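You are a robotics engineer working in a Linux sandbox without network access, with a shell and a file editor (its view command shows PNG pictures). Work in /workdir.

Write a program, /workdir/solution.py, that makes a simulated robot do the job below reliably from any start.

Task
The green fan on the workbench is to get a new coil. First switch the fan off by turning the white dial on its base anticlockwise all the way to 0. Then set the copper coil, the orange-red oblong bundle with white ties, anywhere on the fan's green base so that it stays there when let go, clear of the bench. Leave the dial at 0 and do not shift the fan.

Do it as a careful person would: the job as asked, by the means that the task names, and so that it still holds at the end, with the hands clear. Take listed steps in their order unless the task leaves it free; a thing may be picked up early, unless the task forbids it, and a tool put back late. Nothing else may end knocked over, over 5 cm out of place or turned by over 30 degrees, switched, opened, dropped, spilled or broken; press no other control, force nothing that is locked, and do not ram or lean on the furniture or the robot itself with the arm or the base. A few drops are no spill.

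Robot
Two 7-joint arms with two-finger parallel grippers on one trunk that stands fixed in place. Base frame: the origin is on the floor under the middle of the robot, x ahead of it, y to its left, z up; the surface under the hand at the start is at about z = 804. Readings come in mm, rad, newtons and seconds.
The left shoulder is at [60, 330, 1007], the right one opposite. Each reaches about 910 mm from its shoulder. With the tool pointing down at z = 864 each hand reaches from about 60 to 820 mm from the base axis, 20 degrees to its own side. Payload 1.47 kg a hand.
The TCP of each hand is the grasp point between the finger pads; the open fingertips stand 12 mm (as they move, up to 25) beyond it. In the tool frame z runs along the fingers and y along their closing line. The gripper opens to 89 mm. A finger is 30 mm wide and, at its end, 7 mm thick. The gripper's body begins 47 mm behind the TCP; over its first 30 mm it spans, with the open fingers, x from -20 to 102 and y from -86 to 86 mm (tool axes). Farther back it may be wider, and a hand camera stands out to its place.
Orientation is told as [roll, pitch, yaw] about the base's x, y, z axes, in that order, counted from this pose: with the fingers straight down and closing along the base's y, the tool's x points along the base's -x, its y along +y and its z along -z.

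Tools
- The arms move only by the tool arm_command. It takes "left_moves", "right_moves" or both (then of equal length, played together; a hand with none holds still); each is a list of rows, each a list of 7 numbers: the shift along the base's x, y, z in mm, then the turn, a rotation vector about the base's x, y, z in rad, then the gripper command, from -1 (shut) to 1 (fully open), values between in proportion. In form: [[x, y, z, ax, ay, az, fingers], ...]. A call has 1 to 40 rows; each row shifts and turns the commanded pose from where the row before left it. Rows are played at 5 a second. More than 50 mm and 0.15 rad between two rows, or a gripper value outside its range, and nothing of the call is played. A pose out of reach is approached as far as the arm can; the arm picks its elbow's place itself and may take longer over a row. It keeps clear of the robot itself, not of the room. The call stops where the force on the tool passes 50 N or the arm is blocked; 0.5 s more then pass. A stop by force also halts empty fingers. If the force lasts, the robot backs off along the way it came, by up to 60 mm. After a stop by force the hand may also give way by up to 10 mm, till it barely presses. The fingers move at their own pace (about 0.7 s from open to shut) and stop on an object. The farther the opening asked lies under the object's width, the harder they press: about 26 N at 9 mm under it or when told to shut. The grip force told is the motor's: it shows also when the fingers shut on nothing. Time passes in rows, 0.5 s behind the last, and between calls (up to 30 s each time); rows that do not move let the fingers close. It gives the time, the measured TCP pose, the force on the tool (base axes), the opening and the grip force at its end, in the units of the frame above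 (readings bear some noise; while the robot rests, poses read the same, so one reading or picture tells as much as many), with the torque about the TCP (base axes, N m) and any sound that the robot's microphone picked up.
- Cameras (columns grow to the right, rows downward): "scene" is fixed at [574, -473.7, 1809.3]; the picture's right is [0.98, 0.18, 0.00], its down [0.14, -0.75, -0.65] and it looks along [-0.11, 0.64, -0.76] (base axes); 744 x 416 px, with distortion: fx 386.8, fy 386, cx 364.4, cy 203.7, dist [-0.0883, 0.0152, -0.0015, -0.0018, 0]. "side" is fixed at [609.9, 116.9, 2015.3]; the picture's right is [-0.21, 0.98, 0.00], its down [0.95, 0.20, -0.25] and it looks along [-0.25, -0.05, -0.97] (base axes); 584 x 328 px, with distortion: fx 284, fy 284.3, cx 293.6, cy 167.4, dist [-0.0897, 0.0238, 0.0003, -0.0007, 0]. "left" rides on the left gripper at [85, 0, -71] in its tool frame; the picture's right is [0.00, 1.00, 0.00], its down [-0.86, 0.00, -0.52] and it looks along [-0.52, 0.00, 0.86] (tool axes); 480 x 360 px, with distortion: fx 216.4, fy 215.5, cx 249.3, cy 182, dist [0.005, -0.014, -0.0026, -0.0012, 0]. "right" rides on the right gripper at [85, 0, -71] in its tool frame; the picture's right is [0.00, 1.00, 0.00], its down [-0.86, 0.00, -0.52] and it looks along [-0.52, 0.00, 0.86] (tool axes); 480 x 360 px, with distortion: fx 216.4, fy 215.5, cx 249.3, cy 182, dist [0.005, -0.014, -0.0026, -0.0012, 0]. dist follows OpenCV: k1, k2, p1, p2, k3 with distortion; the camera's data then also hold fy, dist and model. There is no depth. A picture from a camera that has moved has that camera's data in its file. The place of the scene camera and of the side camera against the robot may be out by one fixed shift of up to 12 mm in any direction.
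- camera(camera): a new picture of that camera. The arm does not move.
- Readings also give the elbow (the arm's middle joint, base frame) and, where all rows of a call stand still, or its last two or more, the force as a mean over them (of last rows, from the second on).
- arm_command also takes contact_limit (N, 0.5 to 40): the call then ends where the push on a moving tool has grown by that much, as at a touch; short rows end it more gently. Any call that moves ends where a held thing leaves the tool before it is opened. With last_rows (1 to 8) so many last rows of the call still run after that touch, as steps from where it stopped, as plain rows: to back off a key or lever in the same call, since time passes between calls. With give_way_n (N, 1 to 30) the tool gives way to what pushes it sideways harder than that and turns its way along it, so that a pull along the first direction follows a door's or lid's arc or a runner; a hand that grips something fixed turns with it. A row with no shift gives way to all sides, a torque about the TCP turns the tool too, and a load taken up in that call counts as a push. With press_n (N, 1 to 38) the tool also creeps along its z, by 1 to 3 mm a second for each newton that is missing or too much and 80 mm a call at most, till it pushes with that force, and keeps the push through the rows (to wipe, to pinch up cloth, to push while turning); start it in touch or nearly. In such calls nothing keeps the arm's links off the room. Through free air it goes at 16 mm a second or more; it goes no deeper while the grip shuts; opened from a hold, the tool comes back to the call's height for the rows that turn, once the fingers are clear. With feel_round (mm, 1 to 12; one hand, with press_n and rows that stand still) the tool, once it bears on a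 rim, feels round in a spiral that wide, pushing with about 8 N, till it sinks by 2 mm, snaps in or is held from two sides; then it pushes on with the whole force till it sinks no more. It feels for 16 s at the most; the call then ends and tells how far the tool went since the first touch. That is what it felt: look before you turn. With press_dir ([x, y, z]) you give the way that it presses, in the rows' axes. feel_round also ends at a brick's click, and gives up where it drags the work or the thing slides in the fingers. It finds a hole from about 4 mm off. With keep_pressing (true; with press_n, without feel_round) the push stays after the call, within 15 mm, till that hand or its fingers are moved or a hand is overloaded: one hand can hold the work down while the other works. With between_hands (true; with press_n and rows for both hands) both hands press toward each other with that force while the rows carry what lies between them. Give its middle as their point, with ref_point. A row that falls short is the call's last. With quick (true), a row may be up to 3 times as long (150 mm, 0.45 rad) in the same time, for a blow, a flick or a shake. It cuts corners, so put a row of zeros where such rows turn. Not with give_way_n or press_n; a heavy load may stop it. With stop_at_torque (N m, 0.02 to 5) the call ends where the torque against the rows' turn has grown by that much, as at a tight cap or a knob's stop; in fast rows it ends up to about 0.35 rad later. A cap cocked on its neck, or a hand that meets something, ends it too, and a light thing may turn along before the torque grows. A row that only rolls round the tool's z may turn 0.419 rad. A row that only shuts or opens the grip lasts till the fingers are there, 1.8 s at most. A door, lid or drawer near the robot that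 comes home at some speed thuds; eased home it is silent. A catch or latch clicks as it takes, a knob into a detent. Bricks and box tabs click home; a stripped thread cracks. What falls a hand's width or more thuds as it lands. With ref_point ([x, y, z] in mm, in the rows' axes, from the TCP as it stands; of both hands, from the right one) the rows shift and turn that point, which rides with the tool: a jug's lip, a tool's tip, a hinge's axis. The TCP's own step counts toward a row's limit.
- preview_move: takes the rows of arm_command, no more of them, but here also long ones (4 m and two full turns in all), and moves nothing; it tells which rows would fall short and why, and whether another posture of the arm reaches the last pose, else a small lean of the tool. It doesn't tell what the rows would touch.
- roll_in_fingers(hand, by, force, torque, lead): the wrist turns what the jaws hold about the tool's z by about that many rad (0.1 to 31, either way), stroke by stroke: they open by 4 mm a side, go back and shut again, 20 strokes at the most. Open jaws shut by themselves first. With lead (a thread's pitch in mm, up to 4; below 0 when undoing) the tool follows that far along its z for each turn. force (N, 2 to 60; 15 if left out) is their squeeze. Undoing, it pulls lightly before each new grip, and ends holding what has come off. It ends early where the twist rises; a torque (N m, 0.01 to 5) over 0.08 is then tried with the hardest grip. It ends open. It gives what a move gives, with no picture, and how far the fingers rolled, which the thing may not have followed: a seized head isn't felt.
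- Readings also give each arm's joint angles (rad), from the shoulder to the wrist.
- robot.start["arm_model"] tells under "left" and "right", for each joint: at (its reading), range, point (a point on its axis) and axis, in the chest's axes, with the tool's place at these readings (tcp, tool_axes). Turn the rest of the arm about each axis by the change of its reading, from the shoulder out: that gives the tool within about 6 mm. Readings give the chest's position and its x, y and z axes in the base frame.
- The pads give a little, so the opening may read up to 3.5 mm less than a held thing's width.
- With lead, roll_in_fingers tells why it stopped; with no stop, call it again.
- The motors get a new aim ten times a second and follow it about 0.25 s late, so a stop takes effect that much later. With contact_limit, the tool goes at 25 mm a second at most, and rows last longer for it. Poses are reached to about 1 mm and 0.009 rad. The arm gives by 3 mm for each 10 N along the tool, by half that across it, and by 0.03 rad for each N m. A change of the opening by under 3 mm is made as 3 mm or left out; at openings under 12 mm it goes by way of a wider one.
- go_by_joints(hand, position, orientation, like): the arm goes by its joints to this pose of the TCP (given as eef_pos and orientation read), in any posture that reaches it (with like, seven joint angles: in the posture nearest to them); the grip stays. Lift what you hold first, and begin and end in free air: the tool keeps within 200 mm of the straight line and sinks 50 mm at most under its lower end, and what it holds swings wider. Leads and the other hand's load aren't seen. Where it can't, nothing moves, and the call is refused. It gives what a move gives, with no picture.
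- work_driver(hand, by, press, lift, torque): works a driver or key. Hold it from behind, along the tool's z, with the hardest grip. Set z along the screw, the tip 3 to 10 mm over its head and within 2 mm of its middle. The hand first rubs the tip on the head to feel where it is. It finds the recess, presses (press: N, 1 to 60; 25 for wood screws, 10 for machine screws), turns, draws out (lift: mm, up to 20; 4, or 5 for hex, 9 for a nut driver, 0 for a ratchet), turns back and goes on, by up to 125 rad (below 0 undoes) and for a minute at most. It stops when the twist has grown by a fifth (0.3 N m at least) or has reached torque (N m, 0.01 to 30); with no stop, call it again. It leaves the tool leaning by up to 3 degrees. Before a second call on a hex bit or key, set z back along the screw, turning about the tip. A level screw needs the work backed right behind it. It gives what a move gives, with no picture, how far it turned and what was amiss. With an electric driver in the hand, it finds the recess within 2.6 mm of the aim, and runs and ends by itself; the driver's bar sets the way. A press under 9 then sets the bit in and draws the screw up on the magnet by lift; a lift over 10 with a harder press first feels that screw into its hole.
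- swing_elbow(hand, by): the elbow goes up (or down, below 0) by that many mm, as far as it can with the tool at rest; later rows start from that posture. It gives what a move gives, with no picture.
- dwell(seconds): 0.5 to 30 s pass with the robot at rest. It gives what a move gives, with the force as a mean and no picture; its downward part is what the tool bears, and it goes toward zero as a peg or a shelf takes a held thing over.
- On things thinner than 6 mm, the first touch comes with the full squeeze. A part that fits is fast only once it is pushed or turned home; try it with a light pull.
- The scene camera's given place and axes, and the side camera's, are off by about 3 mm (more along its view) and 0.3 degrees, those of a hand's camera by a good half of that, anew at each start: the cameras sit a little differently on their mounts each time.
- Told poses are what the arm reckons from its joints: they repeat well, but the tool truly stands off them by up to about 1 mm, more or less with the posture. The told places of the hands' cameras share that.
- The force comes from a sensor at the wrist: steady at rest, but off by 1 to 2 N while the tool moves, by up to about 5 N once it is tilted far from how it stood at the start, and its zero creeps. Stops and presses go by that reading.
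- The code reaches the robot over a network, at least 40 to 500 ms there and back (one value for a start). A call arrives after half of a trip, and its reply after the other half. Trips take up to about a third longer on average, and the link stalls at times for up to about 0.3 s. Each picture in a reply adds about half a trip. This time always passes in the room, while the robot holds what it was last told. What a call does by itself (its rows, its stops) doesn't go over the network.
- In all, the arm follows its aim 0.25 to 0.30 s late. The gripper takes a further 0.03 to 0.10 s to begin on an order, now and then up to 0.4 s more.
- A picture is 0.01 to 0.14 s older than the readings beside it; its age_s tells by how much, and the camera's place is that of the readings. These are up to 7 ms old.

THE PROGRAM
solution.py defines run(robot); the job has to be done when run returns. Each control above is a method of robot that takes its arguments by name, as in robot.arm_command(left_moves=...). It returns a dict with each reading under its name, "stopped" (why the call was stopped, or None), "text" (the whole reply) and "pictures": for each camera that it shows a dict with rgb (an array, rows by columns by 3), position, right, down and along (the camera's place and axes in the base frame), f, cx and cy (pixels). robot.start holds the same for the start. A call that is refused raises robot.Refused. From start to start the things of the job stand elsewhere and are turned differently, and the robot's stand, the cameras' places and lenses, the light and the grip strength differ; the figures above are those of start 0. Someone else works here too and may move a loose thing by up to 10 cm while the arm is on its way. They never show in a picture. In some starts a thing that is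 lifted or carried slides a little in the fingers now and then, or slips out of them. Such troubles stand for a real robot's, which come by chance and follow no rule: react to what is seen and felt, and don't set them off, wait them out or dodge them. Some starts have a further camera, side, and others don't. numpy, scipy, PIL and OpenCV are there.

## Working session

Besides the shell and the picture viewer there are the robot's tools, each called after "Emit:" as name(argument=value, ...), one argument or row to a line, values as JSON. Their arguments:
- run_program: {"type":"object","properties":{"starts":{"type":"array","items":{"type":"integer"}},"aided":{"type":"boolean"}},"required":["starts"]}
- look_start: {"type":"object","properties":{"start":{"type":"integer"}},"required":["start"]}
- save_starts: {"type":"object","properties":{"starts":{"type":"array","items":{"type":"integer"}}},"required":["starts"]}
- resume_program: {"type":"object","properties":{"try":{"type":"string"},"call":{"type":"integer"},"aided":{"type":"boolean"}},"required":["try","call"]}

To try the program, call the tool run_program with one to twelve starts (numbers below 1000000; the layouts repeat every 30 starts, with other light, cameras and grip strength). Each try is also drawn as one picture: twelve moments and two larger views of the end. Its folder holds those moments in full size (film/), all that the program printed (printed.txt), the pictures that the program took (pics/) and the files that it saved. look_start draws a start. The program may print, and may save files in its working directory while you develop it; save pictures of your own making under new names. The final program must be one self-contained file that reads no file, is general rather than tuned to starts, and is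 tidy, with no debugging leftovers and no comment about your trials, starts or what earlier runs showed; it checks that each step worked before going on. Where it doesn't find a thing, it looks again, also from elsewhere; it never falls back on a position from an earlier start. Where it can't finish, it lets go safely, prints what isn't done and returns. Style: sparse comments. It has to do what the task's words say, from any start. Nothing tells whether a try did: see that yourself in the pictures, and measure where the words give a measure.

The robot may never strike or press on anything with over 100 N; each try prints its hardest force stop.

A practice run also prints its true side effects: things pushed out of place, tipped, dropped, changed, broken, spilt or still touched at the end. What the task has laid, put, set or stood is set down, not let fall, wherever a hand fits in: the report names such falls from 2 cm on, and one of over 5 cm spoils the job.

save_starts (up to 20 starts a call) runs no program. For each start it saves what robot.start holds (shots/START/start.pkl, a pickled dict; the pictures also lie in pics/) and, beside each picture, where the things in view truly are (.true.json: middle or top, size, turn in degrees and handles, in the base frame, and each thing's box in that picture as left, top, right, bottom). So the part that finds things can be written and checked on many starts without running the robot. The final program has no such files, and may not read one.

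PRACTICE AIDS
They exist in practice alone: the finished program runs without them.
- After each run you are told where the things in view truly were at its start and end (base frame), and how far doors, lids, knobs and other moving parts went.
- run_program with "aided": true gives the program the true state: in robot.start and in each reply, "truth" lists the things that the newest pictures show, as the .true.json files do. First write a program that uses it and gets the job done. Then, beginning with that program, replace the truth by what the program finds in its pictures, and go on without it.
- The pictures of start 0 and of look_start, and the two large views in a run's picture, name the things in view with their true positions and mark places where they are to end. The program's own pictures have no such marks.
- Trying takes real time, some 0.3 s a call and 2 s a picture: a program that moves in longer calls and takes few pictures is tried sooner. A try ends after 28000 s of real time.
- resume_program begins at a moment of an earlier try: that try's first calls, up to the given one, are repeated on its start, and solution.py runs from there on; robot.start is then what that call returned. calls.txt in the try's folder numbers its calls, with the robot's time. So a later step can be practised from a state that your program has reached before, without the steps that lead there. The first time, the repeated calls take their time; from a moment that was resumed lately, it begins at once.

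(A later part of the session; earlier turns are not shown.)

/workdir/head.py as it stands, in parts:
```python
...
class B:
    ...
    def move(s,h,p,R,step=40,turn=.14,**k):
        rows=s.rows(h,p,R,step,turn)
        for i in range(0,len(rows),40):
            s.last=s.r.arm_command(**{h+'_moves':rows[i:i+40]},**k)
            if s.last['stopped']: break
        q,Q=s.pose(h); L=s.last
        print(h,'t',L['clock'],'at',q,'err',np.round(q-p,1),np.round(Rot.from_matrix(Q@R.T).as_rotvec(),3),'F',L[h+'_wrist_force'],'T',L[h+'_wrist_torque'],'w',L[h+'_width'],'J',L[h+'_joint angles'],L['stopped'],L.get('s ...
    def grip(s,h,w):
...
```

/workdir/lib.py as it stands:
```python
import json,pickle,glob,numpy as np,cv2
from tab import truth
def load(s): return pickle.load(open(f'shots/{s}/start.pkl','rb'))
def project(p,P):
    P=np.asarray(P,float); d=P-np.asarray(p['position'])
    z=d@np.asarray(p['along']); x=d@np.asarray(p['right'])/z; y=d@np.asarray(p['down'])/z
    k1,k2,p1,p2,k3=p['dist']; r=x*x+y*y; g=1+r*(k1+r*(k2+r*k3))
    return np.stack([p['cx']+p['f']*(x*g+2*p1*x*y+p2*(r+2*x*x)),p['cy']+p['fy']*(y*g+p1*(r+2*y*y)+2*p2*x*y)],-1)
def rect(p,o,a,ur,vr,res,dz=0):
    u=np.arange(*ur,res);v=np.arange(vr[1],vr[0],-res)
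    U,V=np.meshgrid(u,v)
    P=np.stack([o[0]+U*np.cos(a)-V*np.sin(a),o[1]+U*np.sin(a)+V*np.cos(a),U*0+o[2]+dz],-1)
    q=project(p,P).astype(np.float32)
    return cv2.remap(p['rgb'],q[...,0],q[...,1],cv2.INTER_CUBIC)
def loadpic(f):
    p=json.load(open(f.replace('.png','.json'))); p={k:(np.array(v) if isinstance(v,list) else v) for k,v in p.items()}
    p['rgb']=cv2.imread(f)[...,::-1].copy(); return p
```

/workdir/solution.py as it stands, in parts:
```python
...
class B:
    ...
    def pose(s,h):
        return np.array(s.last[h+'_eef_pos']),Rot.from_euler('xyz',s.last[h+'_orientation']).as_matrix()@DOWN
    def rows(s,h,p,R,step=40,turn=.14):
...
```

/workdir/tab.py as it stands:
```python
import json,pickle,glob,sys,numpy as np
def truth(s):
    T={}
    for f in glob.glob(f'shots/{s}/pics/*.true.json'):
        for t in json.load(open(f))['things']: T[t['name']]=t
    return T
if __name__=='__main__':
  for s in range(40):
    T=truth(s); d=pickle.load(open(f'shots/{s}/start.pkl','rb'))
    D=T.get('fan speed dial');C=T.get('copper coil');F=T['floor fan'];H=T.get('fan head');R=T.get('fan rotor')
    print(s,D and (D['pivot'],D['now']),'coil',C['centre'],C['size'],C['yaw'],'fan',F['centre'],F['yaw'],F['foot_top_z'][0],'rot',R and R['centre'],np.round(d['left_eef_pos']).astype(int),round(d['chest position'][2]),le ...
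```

View /workdir/v/a.png

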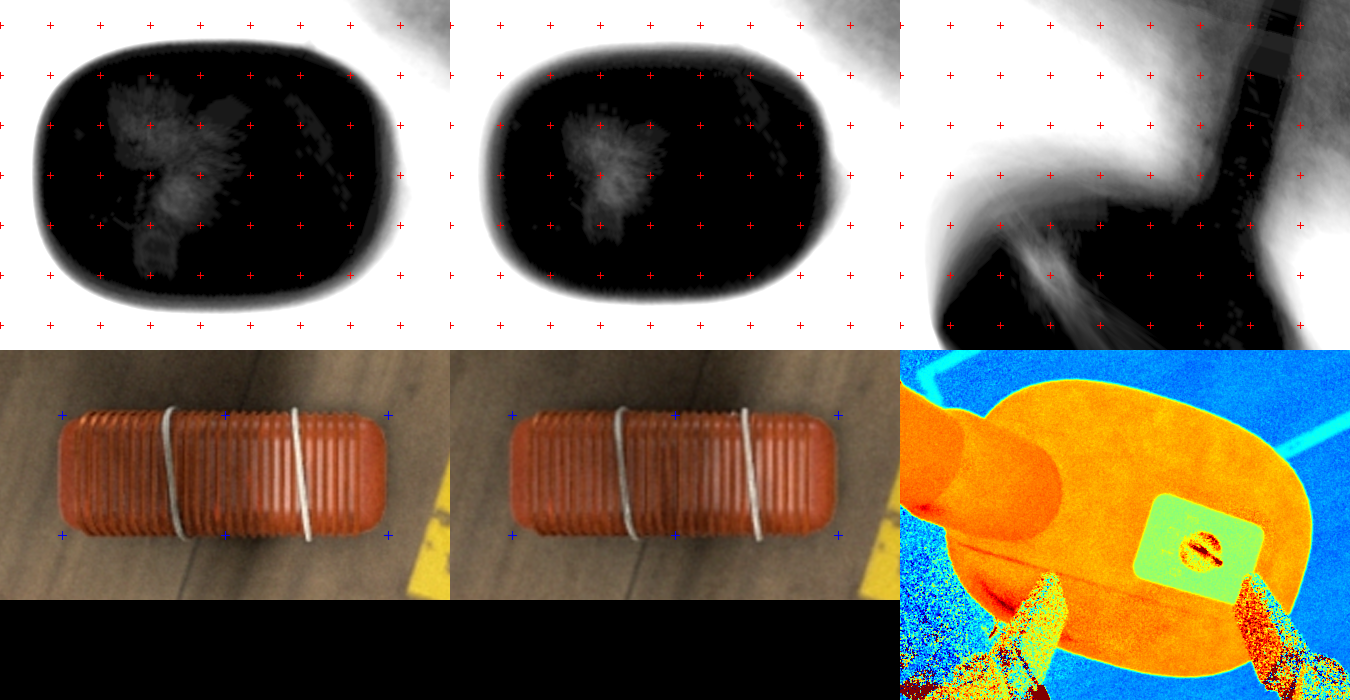

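```bash
cd /workdir; cat > p1.py <<'E'
"""Switch the green fan off at its dial, then lay the copper coil on the fan's base.

Lengths are in mm, angles in rad. A tool pose is [x, y, z, yaw, lean_x, lean_y]: the lean is the angle
by which the wrist tips from the vertical, as a horizontal vector.
"""
from dataclasses import dataclass, replace
from itertools import product

import cv2
import numpy as np
from scipy.ndimage import map_coordinates
from scipy.optimize import least_squares
from scipy.spatial.transform import Rotation

DEG = np.pi / 180
UP = np.array([0.0, 0.0, 1.0])
BENCH_Z = 802.0
SEARCH_MIDDLE, SEARCH_HALF = (560.0, 0.0), 520.0

FINGERS_DOWN = np.diag([-1.0, 1.0, -1.0])
OPEN = 89.0
UPPER_ARM, FOREARM, WRIST_OFFSET, TOOL_LENGTH = 297.7, 351.2, 76.0, 247.0
STRETCH_RANGE = (200.0, 634.0)
CLEARANCE = 32.0

# Fan frame: origin under the dial on the flat top of the base, x toward the column.
BASE_HEIGHT, BASE_MIDDLE, BASE_HALF = 58.0, np.array([60.0, 0.0]), np.array([172.0, 132.0])
LABEL_HALF, LABEL_TAPER, LABEL_CORNER = (47.6, 35.4), 0.031, 10.8
DISC_RADIUS, DISC_TOP, RIDGE_TOP = 17.5, 8.0, 21.0
ZERO_MARK = 60 * DEG
COLUMN_FOOT, COLUMN_AXIS, COLUMN_RADIUS = np.array([160.0, 0, 0]), np.array([0.24, 0, 0.971]), 36.0
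CAGE_MIDDLE, CAGE_AXIS = np.array([155.0, -58, 476]), np.array([-0.838, -0.359, 0.410])
SEAT = np.array([66.0, 0.0, 0.0])

COIL_HALF, COIL_CORNER = np.array([65.0, 24.5, 18.0]), 11.0


# ---------------------------------------------------------------- geometry

def wrap(angle):
    return (angle + np.pi) % (2 * np.pi) - np.pi


def heading(angle):
    return np.stack([np.cos(angle), np.sin(angle)], -1)


def bearing(vector):
    return np.arctan2(vector[1], vector[0])


def norm(vectors):
    return np.linalg.norm(vectors, axis=-1)


def at_height(points, z):
    return np.concatenate([points, np.full(np.shape(points)[:-1] + (1,), z)], -1)


def tipped(yaw, lean=(0.0, 0.0)):
    return (Rotation.from_rotvec([-lean[1], lean[0], 0]) * Rotation.from_rotvec(yaw * UP)).as_matrix()


def tool_axes(pose):
    return tipped(pose[3], pose[4:]) @ FINGERS_DOWN


def shifted(pose, shift=(0, 0, 0), turn=0.0):
    return pose + np.r_[shift, turn, 0, 0]


def backed(pose, distance):
    return shifted(pose, -distance * tool_axes(pose)[:, 2])


@dataclass
class Fan:
    origin: np.ndarray
    yaw: float

    @property
    def bench(self):
        return self.origin[2] - BASE_HEIGHT

    def world(self, points):
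        return self.origin + np.asarray(points) @ tipped(self.yaw).T

    def local(self, points):
        return (np.asarray(points) - self.origin) @ tipped(self.yaw)

    def ground(self, points):
        """Height of the domed base, or else the bench, under the points."""
        outward = (np.abs((self.local(points)[..., :2] - BASE_MIDDLE) / BASE_HALF) ** 3).sum(-1)
        return self.bench + BASE_HEIGHT * np.sqrt(np.clip(1 - outward, 0, 1))

    def cage_distance(self, points):
        offset = self.local(points) - CAGE_MIDDLE
        ahead = offset @ CAGE_AXIS
        radial = norm(np.cross(offset, CAGE_AXIS))
        return np.minimum(np.hypot(np.maximum(radial - 150, 0), ahead),
                          np.hypot(np.maximum(radial - 60, 0), ahead - 25)) - 50

    def column_distance(self, points):
        return norm(np.cross(self.local(points) - COLUMN_FOOT, COLUMN_AXIS)) - COLUMN_RADIUS


@dataclass
class Coil:
    middle: np.ndarray
    yaw: float
    half: np.ndarray
    pitch: float = 0.0
    misfit: float = 0.0

    @property
    def axes(self):
        return tipped(self.yaw, self.pitch * heading(self.yaw))

    def corners(self, grow=0.0):
        return self.middle + np.array(list(product((-1, 1), repeat=3))) * (self.half + grow) @ self.axes.T


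# ---------------------------------------------------------------- seeing

class Picture:
    def __init__(self, data):
        self.rgb = np.ascontiguousarray(data["rgb"], np.float32) / 255
        self.position = np.array(data["position"], float)
        self.axes = np.array([data["right"], data["down"], data["along"]], float)
        self.focal = np.array([data["f"], data.get("fy", data["f"])], float)
        self.centre = np.array([data["cx"], data["cy"]], float)
        self.dist = np.array(data.get("dist", np.zeros(5)), float)

    def pixels(self, points):
        seen = (points - self.position) @ self.axes.T
        depth = np.maximum(seen[..., 2], 1.0)
        x, y = seen[..., 0] / depth, seen[..., 1] / depth
        k1, k2, p1, p2, k3 = self.dist
        r2 = np.minimum(x * x + y * y, 2.5)
        gain = 1 + r2 * (k1 + r2 * (k2 + r2 * k3))
        bent = np.stack([x * gain + 2 * p1 * x * y + p2 * (r2 + 2 * x * x),
                         y * gain + 2 * p2 * x * y + p1 * (r2 + 2 * y * y)], -1)
        return np.where(seen[..., 2:] > 0.2 * norm(seen)[..., None], self.centre + self.focal * bent, -1e3)

    def top_view(self, middle, half, z, step):
        """The plane at height z as seen from above: its colours and its points."""
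        ticks = np.arange(-half, half + step / 2, step)
        points = at_height(np.stack(np.meshgrid(ticks, ticks), -1) + middle[:2], z)
        return cv2.remap(self.rgb, self.pixels(points).astype(np.float32), None, cv2.INTER_LINEAR), points

    def slide_to(self, points, z):
        """Move points along their lines of sight to height z."""
        rays = points - self.position
        return self.position + rays * (z - self.position[2]) / rays[..., 2:]


def disc(radius):
    return cv2.getStructuringElement(cv2.MORPH_ELLIPSE, (2 * radius + 1,) * 2)


def fan_colours(rgb):
    """Masks of the green plastic and of the yellow label, by hue relative to the plastic's own."""
    hue, saturation, value = cv2.split(cv2.cvtColor(rgb, cv2.COLOR_RGB2HSV))
    coloured = (saturation > 0.12) & (value > 0.2)
    greenish = coloured & (saturation > 0.25) & (hue > 72) & (hue < 120)
    tint = np.median(hue[greenish]) if greenish.any() else 88.0
    return (coloured & (hue >= tint - 13) & (hue < tint + 30),
            coloured & (saturation > 0.22) & (hue < tint - 13) & (hue > tint - 40))


def spot_dial(picture, z, step=4.0):
    """The place on the plane z that is ringed by yellow and then by green, and how clearly so."""
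    rgb, points = picture.top_view(SEARCH_MIDDLE, SEARCH_HALF, z, step)
    radius = np.hypot(*np.mgrid[-20:21, -20:21]) * step
    score = 1.0
    for mask, (inner, outer) in zip(fan_colours(rgb), ((58, 80), (21, 34))):
        ring = np.float32((radius >= inner) & (radius <= outer))
        score = score * cv2.filter2D(np.float32(mask), -1, ring / ring.sum(), borderType=cv2.BORDER_CONSTANT)
    peak = np.unravel_index(score.argmax(), score.shape)
    return score[peak], points[peak]


def find_fan(pictures, z):
    """Rough pose of the fan, or None."""
    spots = [(*spot_dial(picture, z), picture) for picture in pictures]
    top_score, best, _ = max(spots, key=lambda spot: spot[0])
    if top_score < 0.4:
        return None
    spots = [spot for spot in spots if spot[0] > 0.6 * top_score and norm(spot[1] - best) < 70]
    across = [0.1 * np.outer(UP, UP)]
    for _, point, picture in spots:
        ray = (point - picture.position) / norm(point - picture.position)
        across.append(np.eye(3) - np.outer(ray, ray))
    targets = [matrix @ point for matrix, point in zip(across, [best] + [spot[1] for spot in spots])]
    origin = np.linalg.lstsq(np.vstack(across), np.concatenate(targets), rcond=None)[0]

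    rim = heading(np.arange(0, 360, 5) * DEG)
    rim = BASE_HALF * np.sign(rim) * np.abs(rim) ** (2 / 3)
    rings = ((0.8, -22, 1), (0.88, -32, 1), (0.95, -42, 1), (1.05, -52, -1), (1.12, -55, -1), (1.2, -58, -1))
    outline = np.array([at_height(BASE_MIDDLE + scale * rim, height) for scale, height, _ in rings])
    fans = [Fan(origin, yaw) for yaw in np.arange(-180, 180, 2) * DEG]
    points = np.array([fan.world(outline) for fan in fans])
    score = 0.0
    for _, _, picture in spots:
        pixels = picture.pixels(points)
        green = map_coordinates(np.float32(fan_colours(picture.rgb)[0]), [pixels[..., 1], pixels[..., 0]],
                                order=1, cval=0.5)
        score = score + green.mean(-1) @ [sign for _, _, sign in rings]
    return fans[score.argmax()]


def fit_label(picture, fan):
    """Exact pose of the fan from the outline of the dial's label in a close picture, or None."""
    rgb, points = picture.top_view(fan.origin, 85, fan.origin[2], 0.5)
    green, yellow = fan_colours(cv2.GaussianBlur(rgb, (0, 0), 1.5))
    outlines = cv2.findContours(np.uint8(yellow), cv2.RETR_EXTERNAL, cv2.CHAIN_APPROX_NONE)[0]
    if not outlines:
        return None
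    columns, rows = max(outlines, key=cv2.contourArea)[:, 0].T
    beside_green = cv2.dilate(cv2.morphologyEx(np.uint8(green), cv2.MORPH_OPEN, disc(3)), disc(2))
    edge = points[rows, columns][beside_green[rows, columns] > 0]
    if len(edge) < 200:
        return None

    def off_outline(state):
        x, y, _ = Fan(state[:3], state[3]).local(picture.slide_to(edge, state[2])).T
        out = np.stack([np.abs(x) - LABEL_HALF[0], np.abs(y) - LABEL_HALF[1] - LABEL_TAPER * x], -1) + LABEL_CORNER
        return norm(np.maximum(out, 0)) + np.minimum(out.max(-1), 0) - LABEL_CORNER

    state = np.r_[fan.origin, fan.yaw]
    for scale in (3.0, 0.5):
        state = least_squares(off_outline, state, loss="cauchy", f_scale=scale, x_scale=[1, 1, 1, 0.02]).x
    if (np.abs(off_outline(state)) < 1.2).sum() < 280 or norm(state[:3] - fan.origin) > 50:
        return None
    return Fan(state[:3], state[3])


def read_dial(picture, fan):
    """How far the dial's black pointer stands clockwise of the 0 mark, or None."""
    angles = np.arange(-90, 90, 0.5) * DEG
    along, aside = np.meshgrid(np.linspace(7.5, 13.5, 8), [-2.7, 0, 2.7])
    stripes = at_height(np.stack([along, aside], -1), RIDGE_TOP)
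    pixels = picture.pixels(np.array([Fan(fan.origin, fan.yaw + angle).world(stripes) for angle in angles]))
    one_side, mark, other_side = map_coordinates(picture.rgb.mean(-1), [pixels[..., 1], pixels[..., 0]]).mean(-1).T
    contrast = np.minimum(one_side, other_side) - mark
    return ZERO_MARK - angles[contrast.argmax()] if contrast.max() > 0.04 else None


def redness(rgb):
    return (rgb[..., 0] - rgb[..., 1]) / (rgb[..., 0] + rgb[..., 1] + 0.04)


def copper(rgb):
    rgb = cv2.GaussianBlur(rgb, (0, 0), 0.8)
    return np.uint8((redness(rgb) > 0.23) & (rgb[..., 0] > 0.12) & (rgb[..., 1] > rgb[..., 2]))


def fit_coil(picture, outline, guess, give):
    """Fit a rounded box to a silhouette; give is how far its height may plausibly differ from the guess."""
    z = outline[0, 2]
    directions = at_height(heading(guess.yaw + np.arange(0, 360, 15) * DEG), 0.0)
    extent = (outline @ directions.T).max(0)

    def off_outline(state):
        centres = replace(guess, middle=state[:3], yaw=state[3]).corners(-COIL_CORNER)
        drop = picture.position[2] - z
        normals = directions + UP * ((extent - directions @ picture.position) / drop)[:, None]
        return ((centres - picture.position) @ normals.T).max(0) / norm(normals) + COIL_CORNER

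    def residuals(state):
        return np.r_[off_outline(state), 3 * (state[2] - guess.middle[2]) / give]

    state = least_squares(residuals, np.r_[guess.middle, guess.yaw], x_scale=[1, 1, 1, 0.02]).x
    return replace(guess, middle=state[:3], yaw=state[3], misfit=np.sqrt(np.mean(residuals(state) ** 2)))


def find_coil(picture, fan, middle=SEARCH_MIDDLE, half=SEARCH_HALF, step=2.0):
    """The copper-coloured patch that best fits the coil's shape, or None."""
    rgb, points = picture.top_view(middle, half, fan.bench + COIL_HALF[2], step)
    mask = cv2.morphologyEx(copper(rgb), cv2.MORPH_OPEN, disc(1))
    mask = cv2.morphologyEx(mask, cv2.MORPH_CLOSE, disc(round(6 / step)))
    mask = cv2.morphologyEx(mask, cv2.MORPH_OPEN, disc(round(10 / step)))
    found = []
    for contour in cv2.findContours(mask, cv2.RETR_EXTERNAL, cv2.CHAIN_APPROX_NONE)[0]:
        if not 2500 < cv2.contourArea(contour) * step ** 2 < 25000:
            continue
        outline = points[contour[:, 0, 1], contour[:, 0, 0]]
        centre, size, angle = cv2.minAreaRect(np.float32(outline[:, :2]))
        yaw = (angle + 90 * (size[0] < size[1])) * DEG
        for shape, handicap in ((COIL_HALF, 0.0), (COIL_HALF[[0, 2, 1]], 0.7)):
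            coil = Coil(np.r_[centre, outline[0, 2]], yaw, shape)
            for _ in range(3):
                coil.middle = picture.slide_to(coil.middle, fan.ground(coil.middle) + shape[2])
            on_fan = fan.ground(coil.corners()).max() > fan.bench
            coil = fit_coil(picture, outline, coil, 15.0 if on_fan else 4.0)
            found.append((coil.misfit + handicap, coil))
    coil = min(found, key=lambda entry: entry[0])[1] if found else None
    return coil if coil and coil.misfit < 9 else None


# ---------------------------------------------------------------- planning

def wrist_point(shoulder, pose):
    axis = tool_axes(pose)[:, 2]
    flange = pose[:3] - TOOL_LENGTH * axis
    inward = shoulder - flange - axis * ((shoulder - flange) @ axis)
    return flange + WRIST_OFFSET * inward / max(norm(inward), 1e-6)


def in_reach(shoulder, pose):
    return STRETCH_RANGE[0] < norm(wrist_point(shoulder, pose) - shoulder) < STRETCH_RANGE[1]


def clearance(shoulder, pose, fan):
    """Free room between the arm, elbow up, and the fan's cage and column."""
    axes = tool_axes(pose)
    wrist = wrist_point(shoulder, pose)
    stretch = norm(shoulder - wrist)
    inward = (shoulder - wrist) / stretch
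    upward = UP - inward * inward[2]
    bend = np.arccos(np.clip((FOREARM ** 2 + stretch ** 2 - UPPER_ARM ** 2) / (2 * FOREARM * stretch), -1, 1))
    forearm = np.cos(bend) * inward + np.sin(bend) * upward / max(norm(upward), 1e-6)
    centres = np.vstack([pose[:3] - np.outer([130, 170, 210, 250], axes[:, 2]),
                         pose[:3] + axes @ [85, 0, -75],
                         wrist + np.outer([0, 80, 160, 240], forearm)])
    radii = np.array([48] * 4 + [32] + [65] * 4)
    return (np.minimum(fan.cage_distance(centres), fan.column_distance(centres)) - radii).min()


def workable(shoulder, fan, *poses):
    return all(in_reach(shoulder, pose) and clearance(shoulder, pose, fan) > CLEARANCE for pose in poses)


def twist(shoulder, pose):
    """About how far the wrist's last joint stands from the middle of its range."""
    return wrap(pose[3] - bearing(pose[:3] - shoulder) - np.pi)


def dial_pose(fan, yaw, lean):
    """Fingertips just clear of the dial's disc, either side of its ridge."""
    tips = DISC_TOP + 2 + DISC_RADIUS * np.tan(norm(lean))
    hold = (tips + RIDGE_TOP) / 2
    return backed(np.r_[fan.origin + hold * UP, yaw, lean], 25 - (hold - tips) / np.cos(norm(lean)))


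def plan_dial(arms, fan):
    """The arm and the least lean that reach the dial from under the cage, or None."""
    for angle in np.arange(4, 28) * DEG:
        options = []
        for arm, direction in product(arms, np.arange(0, 360, 10) * DEG):
            pose = dial_pose(fan, fan.yaw, angle * heading(direction))
            if workable(arm.shoulder, fan, pose, backed(pose, DIAL_HOVER)):
                options.append((clearance(arm.shoulder, pose, fan) + 20 * arm.side, arm, pose[4:]))
        if options:
            return max(options, key=lambda option: option[0])[1:]
    return None


def coil_pose(middle, yaw, lean):
    """Pads on the coil's flanks, the wrist leaning along its length."""
    return backed(np.r_[middle + UP, yaw, lean * heading(yaw)], 14)


def plan_seat(shoulder, fan, lean):
    """The yaw at which a coil held with this lean can be laid between dial and column, or None."""
    for skew, side in product((20, 25, 15, 30, 10, 0, -10, -20), (1, -1)):
        yaw = fan.yaw + side * (90 + skew) * DEG
        pose = coil_pose(fan.world(SEAT) + COIL_HALF[2] * UP, yaw, lean)
        if abs(twist(shoulder, pose)) < 110 * DEG and workable(shoulder, fan, pose, shifted(pose, CARRY * UP)):
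            return yaw
    return None


def plan_grasps(arms, fan, coil):
    """Ways to take the coil as (arm, yaw, lean), best first; those that cannot also seat it come last."""
    options = []
    for arm, lean in product(arms, np.arange(0, 50, 5) * DEG):
        detour = plan_seat(arm.shoulder, fan, lean) is None
        for yaw in (coil.yaw, coil.yaw + np.pi):
            pose = coil_pose(coil.middle, yaw, lean)
            turn = abs(twist(arm.shoulder, pose))
            if turn < 110 * DEG and workable(arm.shoulder, fan, pose, shifted(pose, COIL_HOVER * UP)):
                room = min(clearance(arm.shoulder, shifted(pose, COIL_HOVER * UP), fan), 120)
                cost = 20 * detour - 2 * arm.side + 3 * abs(lean - 30 * DEG) + 0.5 * turn - room / 100
                options.append((cost, arm, yaw, lean))
    return [option[1:] for option in sorted(options, key=lambda option: option[0])]
E
sed -i 's/^CLEARANCE = 32.0/CLEARANCE, DIAL_HOVER, COIL_HOVER, CARRY = 32.0, 26.0, 75.0, 38.0/' p1.py
cat > t1.py <<'E'
from p1 import *
from lib import load,truth,loadpic
import os,time,glob
from types import SimpleNamespace as NS
np.set_printoptions(suppress=True,precision=1,linewidth=170)
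S=sorted(map(int,os.listdir('shots')));E=[];C={};SC={}
t=time.time()
for s in S:
    d=load(s);T=truth(s);P={k:Picture(v) for k,v in d['pictures'].items()}
    tf=Fan(np.array(T['fan speed dial']['pivot'])-[0,0,2],(T['floor fan']['yaw']-62.1)*DEG)
    f=find_fan([P[k] for k in('left','right','scene')],860)
    e=np.r_[f.origin-tf.origin,wrap(f.yaw-tf.yaw)/DEG];E.append(e)
    if abs(e).max()>12: print(s,e)
    for k in P:
        sc,pt=spot_dial(P[k],860);SC.setdefault((k,bool(norm(pt-tf.origin)<40)),[]).append(sc)
        c=find_coil(P[k],tf)
        if c is None: C.setdefault(k+' none',[]).append([s]);continue
        e=np.r_[c.middle-T['copper coil']['centre'],wrap(2*(c.yaw-(T['copper coil']['yaw']+90)*DEG))/2/DEG,c.misfit,c.half[2]];C.setdefault(k,[]).append(e)
        if abs(e[:4]).max()>25: print('coil',s,k,e)
print(np.mean(E,0),np.std(E,0),np.abs(E).max(0),(time.time()-t)/len(S))
for k,v in C.items(): print(k,len(v),np.mean(v,0),np.std(v,0),np.abs(v).max(0))
for k,v in SC.items(): print(k,len(v),np.percentile(v,[0,5,50,100])*100)
tf=Fan(np.array([495,110,862.]),48.9*DEG)
for fn in sorted(glob.glob('runs/00[37]*/pics/*left.png')):
    p=Picture(loadpic(fn));f=find_fan([p],866);g=f and fit_label(p,f);r=g and read_dial(p,g);c=find_coil(p,tf,step=1.)
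    print(fn[-12:-9],f and np.r_[f.origin-tf.origin,(f.yaw-tf.yaw)/DEG],g and np.r_[g.origin-tf.origin,(g.yaw-tf.yaw)/DEG],r and round(r/DEG,1),c and np.r_[c.middle,c.yaw/DEG%180,c.misfit,c.half[2]])
E
python3 t1.py
```

```text
15 [-8.7 -2.4 12.4  1.1]
17 [-6.1 -2.  14.9  0.1]
21 [-7.9 -5.2 13.5  0.1]
24 [-11.9  -4.5  13.6   1.1]
coil 24 scene [-25.    3.4  -7.    0.1   3.2  18. ]
33 [-5.1 -4.2 12.5  1.1]
57 [-9.  -5.4 13.5  2.1]
[-1.3 -1.7  4.3  0.4] [4.  2.8 5.1 1.7] [11.9  8.1 14.9  4.1] 0.25697888851165773
scene 97 [-3.9  0.7 -3.1 -0.3  2.1 18.3] [7.1 6.3 3.  1.7 1.2 1.4] [25.  18.8 15.7 10.6  8.4 24.5]
right 100 [ 0.5 -1.4 -4.6  0.   1.9 18.4] [2.2 3.1 2.8 1.  0.8 1.5] [ 6.2 10.  12.5  5.5  7.1 24.5]
left 98 [-1.  -2.6 -3.3  0.2  1.5 18. ] [2.5 3.2 2.9 0.7 0.7 0. ] [ 9.4 11.6 24.2  1.7  7.7 18. ]
side none 23 [55.5] [48.1] [204]
side 77 [-0.8 -0.5 -0.7  0.4  1.6 18.6] [5.4 5.6 2.2 1.1 0.5 1.9] [14.4 12.   6.5  5.5  3.7 24.5]
scene none 3 [22.7] [13.1] [39]
left none 2 [21.] [1.] [22]
('scene', True) 100 [ 49.   76.5  99.3 100. ]
('right', True) 100 [ 27.8  59.2  99.8 100. ]
('left', True) 100 [ 26.5  62.8 100.  100. ]
('side', True) 100 [ 44.6  53.4  96.7 100. ]
000 [ 1.  -2.   4.  -0.9] [ 3.4 -2.7 -4.1  0. ] 79.5 [ 456.3 -146.9  817.7   20.7    1.5   18. ]
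006 [ 5.   2.   4.  -0.9] [ 3.2  0.2 -2.   0. ] 79.5 [ 456.2 -145.1  818.9   20.6    0.9   18. ]
008 [ 5.   2.   4.  -2.9] [ 1.4  0.5 -0.9 -0. ] 79.5 None
010 [1.  2.  4.  5.1] [ 1.   0.2  0.3 -0. ] 80.0 None
014 [-3.  -2.   4.   5.1] [ 1.1  0.1  0.2 -0.2] 79.0 None
017 [ 1.  -2.   4.  -4.9] [0.8 0.8 0.2 0.1] 82.0 None
019 [ 1.  -2.   4.  -0.9] [ 0.4  1.1 -0.5 -0.2] 81.5 None
023 [1.  2.  4.  3.1] [ 1.3 -0.1 -0.8  0. ] 79.5 None
026 [ 1.   2.   4.  -4.9] [ 0.   0.7 -0.2  0.1] 80.0 None
029 [-3.  -2.   4.  -4.9] [-0.7  0.2 -0.7  0.1] 80.0 None
033 [ 1.   2.   4.  -0.9] [ 1.8  2.7 -1.1 -0.1] 80.0 [ 454.7 -143.2  819.4   21.4    0.8   18. ]
036 [ 1.  -2.   4.  19.1] [ 0.6  5.5 -0.9  0.1] 81.5 [ 453.4 -140.7  819.4   20.2    0.7   18. ]
038 None None None [ 453.6 -140.9  820.6   21.     0.6   18. ]
000 [ 1.  -2.   4.  -0.9] [ 3.4 -2.7 -4.1  0. ] 79.5 [ 456.3 -146.9  817.7   20.7    1.5   18. ]
036 [-11.  -10.    4.    7.1] [ 1.2  0.3  0.7 -0.2] 81.0 None
038 [-11.  -10.    4.    5.1] [ 1.2  0.2  0.7 -0.1] 80.0 None
066 [ -3.  -10.    4.    3.1] [0.9 0.  0.4 0.4] -4.0 None
069 [ 1.  -6.   4.  -0.9] [1.  0.2 0.1 0.2] -2.5 None
073 [ 5.   2.   4.  -0.9] [ 2.5  1.2 -1.6  0.3] -3.5 [ 454.7 -143.6  819.4   21.4    0.9   18. ]
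075 None None None [ 453.5 -141.   819.6   20.1    0.7   18. ]
078 None None None [ 456.  -140.   817.4   20.8    1.2   18. ]
080 None None None [ 455.9 -140.7  817.6   20.5    1.2   18. ]
082 None None None None
085 [13.  14.   4.   3.1] None None [485.9  36.6 914.8 157.6   2.1  18. ]
088 None None None [537.  157.8 913.6 157.4   1.6  18. ]
091 None None None [537.8 155.5 874.7 157.4   0.9  18. ]
094 None None None [537.8 155.4 874.8 157.6   0.9  18. ]
097 [-3.  -2.   4.  -2.9] None None [537.9 155.7 875.3 157.4   0.7  18. ]
```

```bash
cd /workdir; cat > t2.py <<'E'
from p1 import *
from lib import load,truth
import os,time
from types import SimpleNamespace as NS
np.set_printoptions(suppress=True,precision=1,linewidth=170)
arms=[NS(shoulder=np.array([60,330.*s,1007]),side=s) for s in(1,-1)]
seen=set();rng=np.random.default_rng(0)
for s in sorted(map(int,os.listdir('shots'))):
    T=truth(s);fan=Fan(np.array(T['fan speed dial']['pivot'])-[0,0,2],(T['floor fan']['yaw']-62.1)*DEG)
    k=(s%30,*np.round(fan.origin[:2]/20))
    if k in seen: continue
    seen.add(k);t=time.time()
    coil=Coil(np.array(T['copper coil']['centre']),(T['copper coil']['yaw']+90)*DEG,COIL_HALF)
    a,l=plan_dial(arms,fan);g=plan_grasps(arms,fan,coil)[0];y=plan_seat(g[0].shoulder,fan,g[2]);t=time.time()-t
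    out=''
    for i in range(8):
        c=replace(coil,middle=coil.middle+np.r_[100*heading(i*np.pi/4),0])
        if fan.ground(c.corners()).max()>fan.bench: out+='.';continue
        o=plan_grasps(arms,fan,c)
        out+='X' if not o else ('L' if o[0][0].side>0 else 'R') if plan_seat(o[0][0].shoulder,fan,o[0][2]) is not None else ('l' if o[0][0].side>0 else 'r')
    if out.strip('L.') or a.side<0 or norm(l)>12*DEG or s<4 or s==23: print(s,'dial',a.side,round(norm(l)/DEG),round(wrap(bearing(l)-fan.yaw)/DEG),'coil',g[0].side,round(twist(g[0].shoulder,coil_pose(coil.middle,g[1],g[2]))/DEG),round(g[2]/DEG),y and round((y-fan.yaw)/DEG),out,round(t,1))
E
python3 t2.py
```

```text
0 dial 1 9 171 coil 1 72 30 110 LL.LLLLL 0.2
1 dial 1 9 175 coil 1 -80 30 110 L.LLLLLL 0.1
2 dial 1 9 172 coil 1 -33 30 110 LLLRLLLL 0.1
3 dial 1 9 169 coil 1 -70 30 110 R..LLLLL 0.1
12 dial 1 9 170 coil 1 97 30 110 RLLLLLLR 0.2
21 dial 1 9 176 coil 1 62 30 110 LLLlLLLL 0.1
23 dial 1 9 173 coil 1 -46 30 110 LR.LLLLL 0.2
25 dial 1 9 173 coil 1 -12 30 110 LLRRlLLL 0.1
26 dial -1 9 174 coil 1 2 30 110 LLLLLLLL 0.1
28 dial 1 9 173 coil 1 9 30 110 LLLRLLLL 0.2
34 dial -1 14 165 coil 1 77 40 110 LLLLLLrR 0.1
51 dial 1 14 116 coil 1 63 30 110 LLLLLLLL 0.1
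64 dial -1 9 175 coil 1 84 30 110 LLLLLLLL 0.1
86 dial -1 9 174 coil 1 10 30 110 LLLLLLLL 0.2
111 dial -1 9 176 coil 1 72 30 110 LLLLLLLL 0.1
116 dial -1 9 174 coil 1 9 30 110 LLLLLLLL 0.2
141 dial -1 9 176 coil 1 71 30 110 LLLLLLLL 0.1
184 dial -1 10 175 coil 1 77 30 110 LLLLLLLL 0.1
```

```bash
cd /workdir; python3 - <<'E'
s=open('p1.py').read()
a=s.index('def plan_dial');b=s.index('def coil_pose')
s=s[:a]+'''def plan_dial(arms, fan):
    """The arm and the least lean that reach the dial from under the cage, or None."""
    options = []
    for arm in arms:
        for angle in np.arange(4, 28) * DEG:
            poses = [dial_pose(fan, fan.yaw, angle * way) for way in heading(np.arange(0, 360, 10) * DEG)]
            poses = [pose for pose in poses if workable(arm.shoulder, fan, pose, backed(pose, DIAL_HOVER))]
            if poses:
                pose = max(poses, key=lambda pose: clearance(arm.shoulder, pose, fan))
                options.append((angle - 1.2 * DEG * arm.side, arm, pose[4:]))
                break
    return min(options, key=lambda option: option[0])[1:] if options else None


'''+s[b:]
open('p1.py','w').write(s)
E
cat > p2.py <<'E'


# ---------------------------------------------------------------- moving

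class Trouble(Exception):
    """A step did not work."""


class Arm:
    def __init__(self, robot, name):
        self.robot, self.name = robot, name
        self.side = 1 if name == "left" else -1
        self.state = robot.start
        joint = np.array(robot.start["arm_model"][name]["point"][0])
        self.shoulder = np.array(robot.start["chest position"]) + joint @ np.array(robot.start["chest axes"])
        self.opening = OPEN

    def reading(self, key):
        return np.array(self.state[f"{self.name}_{key}"], float)

    @property
    def pose(self):
        """The measured pose, its yaw wound the way the last joint is."""
        position = self.reading("eef_pos")
        turn = Rotation.from_euler("xyz", self.reading("orientation")).as_matrix()
        lean = np.arctan2(norm(turn[:2, 2]), turn[2, 2]) * heading(bearing(turn[:, 2]))
        yaw = bearing((tipped(0.0, lean).T @ turn)[:, 0])
        wound = bearing(position - self.shoulder) + np.pi + self.side * self.reading("joint angles")[6]
        return np.r_[position, wound + wrap(yaw - wound), lean]

    def unwound(self, pose):
        return np.r_[pose[:3], bearing(pose[:3] - self.shoulder) + np.pi + twist(self.shoulder, pose), pose[4:]]

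    def rows(self, goals, step=35.0, turn=0.13):
        poses = [self.pose]
        for goal in goals:
            change = goal - poses[-1]
            count = int(max(norm(change[:3]) / step, (abs(change[3]) + norm(change[4:])) / turn)) + 1
            poses.extend(np.linspace(poses[-1], goal, count + 1)[1:])
        return [np.r_[b[:3] - a[:3], Rotation.from_matrix(tool_axes(b) @ tool_axes(a).T).as_rotvec(),
                      2 * self.opening / OPEN - 1].tolist() for a, b in zip(poses, poses[1:])]

    def play(self, rows, **limits):
        for first in range(0, len(rows), 40):
            self.state = self.robot.arm_command(**{f"{self.name}_moves": rows[first:first + 40]}, **limits)
            if self.state["stopped"]:
                break
        return self.state["stopped"]

    def feel(self, goal, step=35.0, turn=0.13, **limits):
        """Move until the goal or a touch; tells whether there was a touch."""
        return bool(self.play(self.rows([goal], step, turn), **limits))

    def move(self, *goals, step=35.0, **limits):
        stopped = self.play(self.rows(goals, step), **limits)
        if stopped or norm(self.pose[:3] - goals[-1][:3]) > 12:
            raise Trouble(stopped or f"the {self.name} hand fell short of its goal")

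    def can_move(self, *goals):
        reply = self.robot.preview_move(**{f"{self.name}_moves": self.rows(goals, 100.0, 0.4)})
        return "fall short" not in reply["text"]

    def grip(self, opening):
        self.opening = float(np.clip(opening, 0, OPEN))
        self.play([[0.0] * 6 + [2 * self.opening / OPEN - 1]] * 2)

    def raise_elbow(self):
        try:
            self.state = self.robot.swing_elbow(hand=self.name, by=120)
        except self.robot.Refused:
            pass

    def lookout(self, inward, radius):
        """A pose high over the arm's own side, clear of the other arm's work."""
        pose = self.pose
        winding = np.sign(pose[3] - bearing(pose[:3] - self.shoulder) - np.pi)
        way = -self.side * inward
        return np.r_[self.shoulder + at_height(radius * heading(way), 310.0), way + np.pi + winding * 150 * DEG, 0, 0]


# ---------------------------------------------------------------- the job

class Job:
    def __init__(self, robot):
        self.robot = robot
        self.arms = [Arm(robot, "left"), Arm(robot, "right")]
        self.arm = None
        self.fan = None
        self.dial_at_zero = False
        self.coil_seated = False

    def look(self, camera=None):
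        camera = camera or self.arm.name
        return Picture(self.robot.camera(camera=camera)["pictures"][camera])

    def search(self, find, name):
        """Try all cameras; if that fails, look again from other places."""
        for view in (None, None, (0, 210), (25 * DEG, 240), (45 * DEG, 280)):
            if view:
                self.use(None)
                for arm in self.arms:
                    self.travel(arm, arm.lookout(*view))
            found = find([self.look(camera) for camera in self.robot.start["pictures"]])
            if found:
                return found
        raise Trouble(f"the {name} is not to be seen")

    def route(self, arm, goal):
        """Poses that lead to the goal, bent away from the fan's cage as far as needed."""
        start, goal = arm.pose, arm.unwound(goal)
        if self.fan is None:
            return [goal]
        needed = min(CLEARANCE, *(clearance(arm.shoulder, pose, self.fan) for pose in (start, goal))) - 5
        for bend in range(0, 200, 30):
            via = shifted((start + goal) / 2, at_height(-bend * heading(self.fan.yaw), 0.0))
            path = np.vstack([np.linspace(start, via, 10), np.linspace(via, goal, 10)])
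            if all(clearance(arm.shoulder, pose, self.fan) > needed for pose in path):
                return [via, goal]
        raise Trouble("there is no free way past the fan's cage")

    def travel(self, arm, goal):
        arm.move(*self.route(arm, goal))

    def use(self, arm):
        """Work with this arm from now on, with the other one out of its way."""
        if arm is not self.arm:
            for other in [self.arm] if self.arm else self.arms:
                if other is not arm:
                    self.travel(other, other.lookout(0, 210))
            self.arm = arm

    def overlook_fan(self):
        way = bearing(self.fan.origin - self.arm.shoulder)
        yaw = way + self.arm.side * 25 * DEG
        pose = np.r_[self.fan.origin + at_height(-105 * heading(yaw), 130.0), yaw, 0, 0]
        while norm(wrist_point(self.arm.shoulder, pose) - self.arm.shoulder) > STRETCH_RANGE[1] - 20:
            pose[:2] -= 10 * heading(way)
        self.travel(self.arm, pose)

    def measure_fan(self):
        """The fan's pose and the dial's setting from a close picture; None for what cannot be made out."""
        picture = self.look()
        rough = find_fan([picture], self.fan.origin[2])
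        if rough and norm(rough.origin - self.fan.origin) < 30:
            rough.yaw = self.fan.yaw
        fan = (rough and fit_label(picture, rough)) or fit_label(picture, self.fan)
        return fan, fan and read_dial(picture, fan)

    def approach_dial(self):
        """Locate the fan, first from afar and then from near, and choose how to lean over its dial."""
        self.fan = self.search(lambda pictures: find_fan(pictures, BENCH_Z + BASE_HEIGHT), "fan")
        plan = plan_dial(self.arms, self.fan)
        if plan is None:
            raise Trouble("the dial is out of reach")
        self.use(plan[0])
        self.overlook_fan()
        self.arm.raise_elbow()
        fan, setting = self.measure_fan()
        self.fan = fan or self.fan
        return (plan_dial([self.arm], self.fan) or plan)[1], 80 * DEG if setting is None else setting

    def centre_on_dial(self, yaws, lean):
        """Two pictures with the hand rolled between them cancel the error of the camera's mount."""
        fans, settings, equations = [], [], []
        for yaw in yaws:
            hover = backed(dial_pose(self.fan, yaw, lean), DIAL_HOVER)
            self.travel(self.arm, hover)
            fan, setting = self.measure_fan()
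            if fan is None:
                raise Trouble("the dial's label cannot be made out")
            self.fan = fan
            fans.append(fan)
            settings += [] if setting is None else [setting]
            equations.append(np.hstack([np.eye(3), tool_axes(hover)[:, :2]]))
        if not settings or norm(fans[0].origin - fans[1].origin) > 12:
            raise Trouble("the pictures of the dial do not agree")
        solved = np.linalg.lstsq(np.vstack(equations), np.concatenate([fan.origin for fan in fans]), rcond=None)[0]
        self.fan = Fan(solved[:3], fans[0].yaw + wrap(fans[1].yaw - fans[0].yaw) / 2)
        return np.mean(settings)

    def switch_off(self):
        lean, setting = self.approach_dial()
        arm = self.arm
        sweep = max(setting, 70 * DEG)
        halfway = dial_pose(self.fan, self.fan.yaw + ZERO_MARK - sweep / 2, lean)
        flip = np.pi * (abs(twist(arm.shoulder, halfway)) + sweep / 2 > 155 * DEG)
        last_yaw = self.fan.yaw + ZERO_MARK + flip
        setting = self.centre_on_dial((last_yaw, last_yaw - sweep), lean)

        hold = arm.unwound(dial_pose(self.fan, self.fan.yaw + ZERO_MARK + flip - setting, lean))
        arm.move(backed(hold, DIAL_HOVER))
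        arm.grip(20)
        arm.move(backed(hold, 22))
        touched = arm.feel(backed(hold, -14), step=1.2, contact_limit=3)
        short = (hold[:3] - arm.pose[:3]) @ tool_axes(hold)[:, 2]
        if not touched or short > 6:
            raise Trouble("the fingers did not get down beside the dial's ridge")
        hold = backed(hold, short + 2 + 4 * np.sin(norm(lean)))
        arm.move(hold)

        # The jaws keep some play round the ridge, so that they cannot drag the fan.
        arm.grip(13)
        if arm.feel(shifted(hold, turn=setting - 4 * DEG), turn=3 * DEG, contact_limit=7, stop_at_torque=0.3):
            raise Trouble("the dial stuck before 0")
        arm.feel(shifted(hold, turn=setting + 25 * DEG), turn=0.75 * DEG, contact_limit=4, stop_at_torque=0.08)
        arm.grip(22)
        arm.move(backed(shifted(hold, turn=setting), DIAL_HOVER + 4))
        arm.grip(OPEN)
        _, setting = self.measure_fan()
        self.overlook_fan()
        if setting is None:
            _, setting = self.measure_fan()
        if setting is None or abs(setting) > 9 * DEG:
            raise Trouble("the dial's pointer is not seen at 0")
        self.dial_at_zero = True

    def spot_coil(self, pictures):
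        coils = filter(None, (find_coil(picture, self.fan) for picture in pictures))
        return min(coils, key=lambda coil: coil.misfit, default=None)

    def measure_coil(self):
        return find_coil(self.look(), self.fan, self.arm.pose, 230, 1.0)

    def hover_over(self, coil):
        for arm, yaw, lean in plan_grasps(self.arms, self.fan, coil)[:25]:
            self.use(arm)
            grasp = arm.unwound(coil_pose(coil.middle, yaw, lean))
            route = self.route(arm, shifted(grasp, COIL_HOVER * UP))
            if arm.can_move(*route, grasp):
                arm.move(*route)
                return grasp
        raise Trouble("the coil is out of reach")

    def holding(self):
        return 28 < self.arm.reading("width") < 56

    def take_coil(self):
        coil = None
        for _ in range(6):
            aim = coil or self.search(self.spot_coil, "coil")
            grasp = self.hover_over(aim)
            coil = self.measure_coil()
            if coil and coil.lies_like(aim, 5):
                break
        else:
            raise Trouble("the coil is not where the cameras put it")
        arm = self.arm
        arm.grip(2 * coil.half[1] + 22)
        arm.feel(grasp, step=4, contact_limit=5)
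        seen = self.measure_coil()
        if arm.pose[2] - grasp[2] > 18 or not (seen and seen.lies_like(coil, 14)):
            raise Trouble("the coil is not between the fingers")
        arm.grip(0)
        if not self.holding():
            raise Trouble("the fingers missed the coil")
        arm.move(shifted(arm.pose, 30 * UP), step=10)
        if not self.holding():
            raise Trouble("the coil slipped out of the fingers")
        return replace(coil, middle=coil.middle + 30 * UP)

    def lay_coil(self, coil, place, yaw):
        """Carry the held coil low over the ground, lower it until it touches and let go."""
        arm, start = self.arm, self.arm.pose
        laid = arm.unwound(coil_pose(place + coil.half[2] * UP, yaw, norm(start[4:])))
        path = np.linspace(start, shifted(laid, CARRY * UP), 21)[1:]
        for pose, middle in zip(path, np.linspace(coil.middle, place, 21)[1:]):
            ground = self.fan.ground(Coil(middle, pose[3], coil.half).footprint(35)).max()
            pose[2] = laid[2] - place[2] + ground + CARRY
        arm.move(*path, step=20)
        if not self.holding():
            raise Trouble("the coil slipped out of the fingers")
        if not arm.feel(shifted(laid, -12 * UP), step=2.5, contact_limit=4) or not self.holding():
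            raise Trouble("the coil did not come to rest")
        arm.grip(arm.reading("width") + 13)
        arm.move(backed(arm.pose, 70), step=12)
        arm.grip(OPEN)

    def inspect(self):
        """Check from above that the coil lies on the flat of the base and that the dial is still at 0."""
        self.travel(self.arm, shifted(backed(self.arm.pose, 25), at_height(-35 * heading(self.fan.yaw), 0.0)))
        coil = self.measure_coil()
        _, setting = self.measure_fan()
        self.overlook_fan()
        coil = coil or self.search(self.spot_coil, "coil")
        if setting is None or abs(setting) > 12 * DEG:
            _, setting = self.measure_fan()
        self.dial_at_zero = setting is None or abs(setting) < 15 * DEG
        self.coil_seated = bool(np.all(np.abs(self.fan.local(coil.middle) - SEAT - coil.half[2] * UP) < [25, 30, 15]))

    def seat_coil(self):
        self.coil_seated = False
        coil = self.take_coil()
        yaw = plan_seat(self.arm.shoulder, self.fan, norm(self.arm.pose[4:]))
        if yaw is None:
            raise Trouble("relay")
        self.lay_coil(coil, self.fan.world(SEAT), yaw)
        self.inspect()

    def let_go(self):
        """Set down whatever is held, then draw the hand out."""
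        arm = self.arm
        if arm is None or arm.opening == OPEN:
            return
        if arm.opening == 0 and self.holding():
            arm.feel(shifted(arm.pose, (self.fan.bench + 20 - arm.pose[2]) * UP), step=3, contact_limit=4)
        arm.grip(max(arm.opening, arm.reading("width") + 10 * (arm.opening < 20)))
        arm.feel(backed(arm.pose, 55), step=12)
        arm.grip(OPEN)

    def run(self):
        for _ in range(12):
            try:
                self.let_go()
                if not self.dial_at_zero:
                    self.switch_off()
                self.seat_coil()
                if self.dial_at_zero and self.coil_seated:
                    break
            except (Trouble, self.robot.Refused) as trouble:
                print(f"Setback: {trouble}")
        try:
            self.let_go()
            self.use(None)
        except (Trouble, self.robot.Refused) as trouble:
            print(f"The hand could not be drawn back fully: {trouble}")
        print("The dial is at 0." if self.dial_at_zero else "Not done: the dial is not at 0.")
        print("The coil lies on the fan's base." if self.coil_seated else "Not done: the coil is not on the fan's base.")


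def run(robot):
    Job(robot).run()
E
python3 - <<'E'
s=open('/workdir/p1.py').read()
s=s.replace('''(self.half + grow) @ self.axes.T
''','''(self.half + grow) @ self.axes.T

    def footprint(self, grow):
        grid = np.array(list(product(np.linspace(-1, 1, 7), (-1, 0, 1), (0,))))
        return self.middle + grid * (self.half + grow) @ self.axes.T

    def lies_like(self, other, tolerance):
        swing = COIL_HALF[0] * abs(np.sin(self.yaw - other.yaw))
        return max(norm(self.middle[:2] - other.middle[:2]), swing) < tolerance
''')
open('/workdir/p1.py','w').write(s)
E
cat > dbg.py <<'E'


import pickle, time, inspect as _insp
class Spy:
    def __init__(s, robot):
        s._r = robot; s.start = robot.start; s.Refused = robot.Refused
        s.log = [dict(fn='start', where=[], kw={}, out={k: v for k, v in robot.start.items() if k != 'pictures'})]
    def __getattr__(s, n):
        def f(**kw):
            where = [fr.function for fr in _insp.stack(0)[1:9]]
            try:
                out = getattr(s._r, n)(**kw)
            except s.Refused as e:
                s.log.append(dict(fn=n, where=where, kw=kw, out={'stopped': 'REFUSED ' + str(e), 'text': ''})); raise
            job = getattr(s, 'job')
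            s.log.append(dict(fn=n, where=where, kw=kw, out={k: v for k, v in out.items() if k != 'pictures'},
                              fan=job.fan and (job.fan.origin.tolist(), float(job.fan.yaw))))
            return out
        return f
def run(robot):
    spy = Spy(robot); spy.job = Job(spy)
    try:
        spy.job.run()
    finally:
        pickle.dump(spy.log, open('log.pkl', 'wb'))
E
cat p1.py p2.py dbg.py > solution.py
```

```text
(no output)
```

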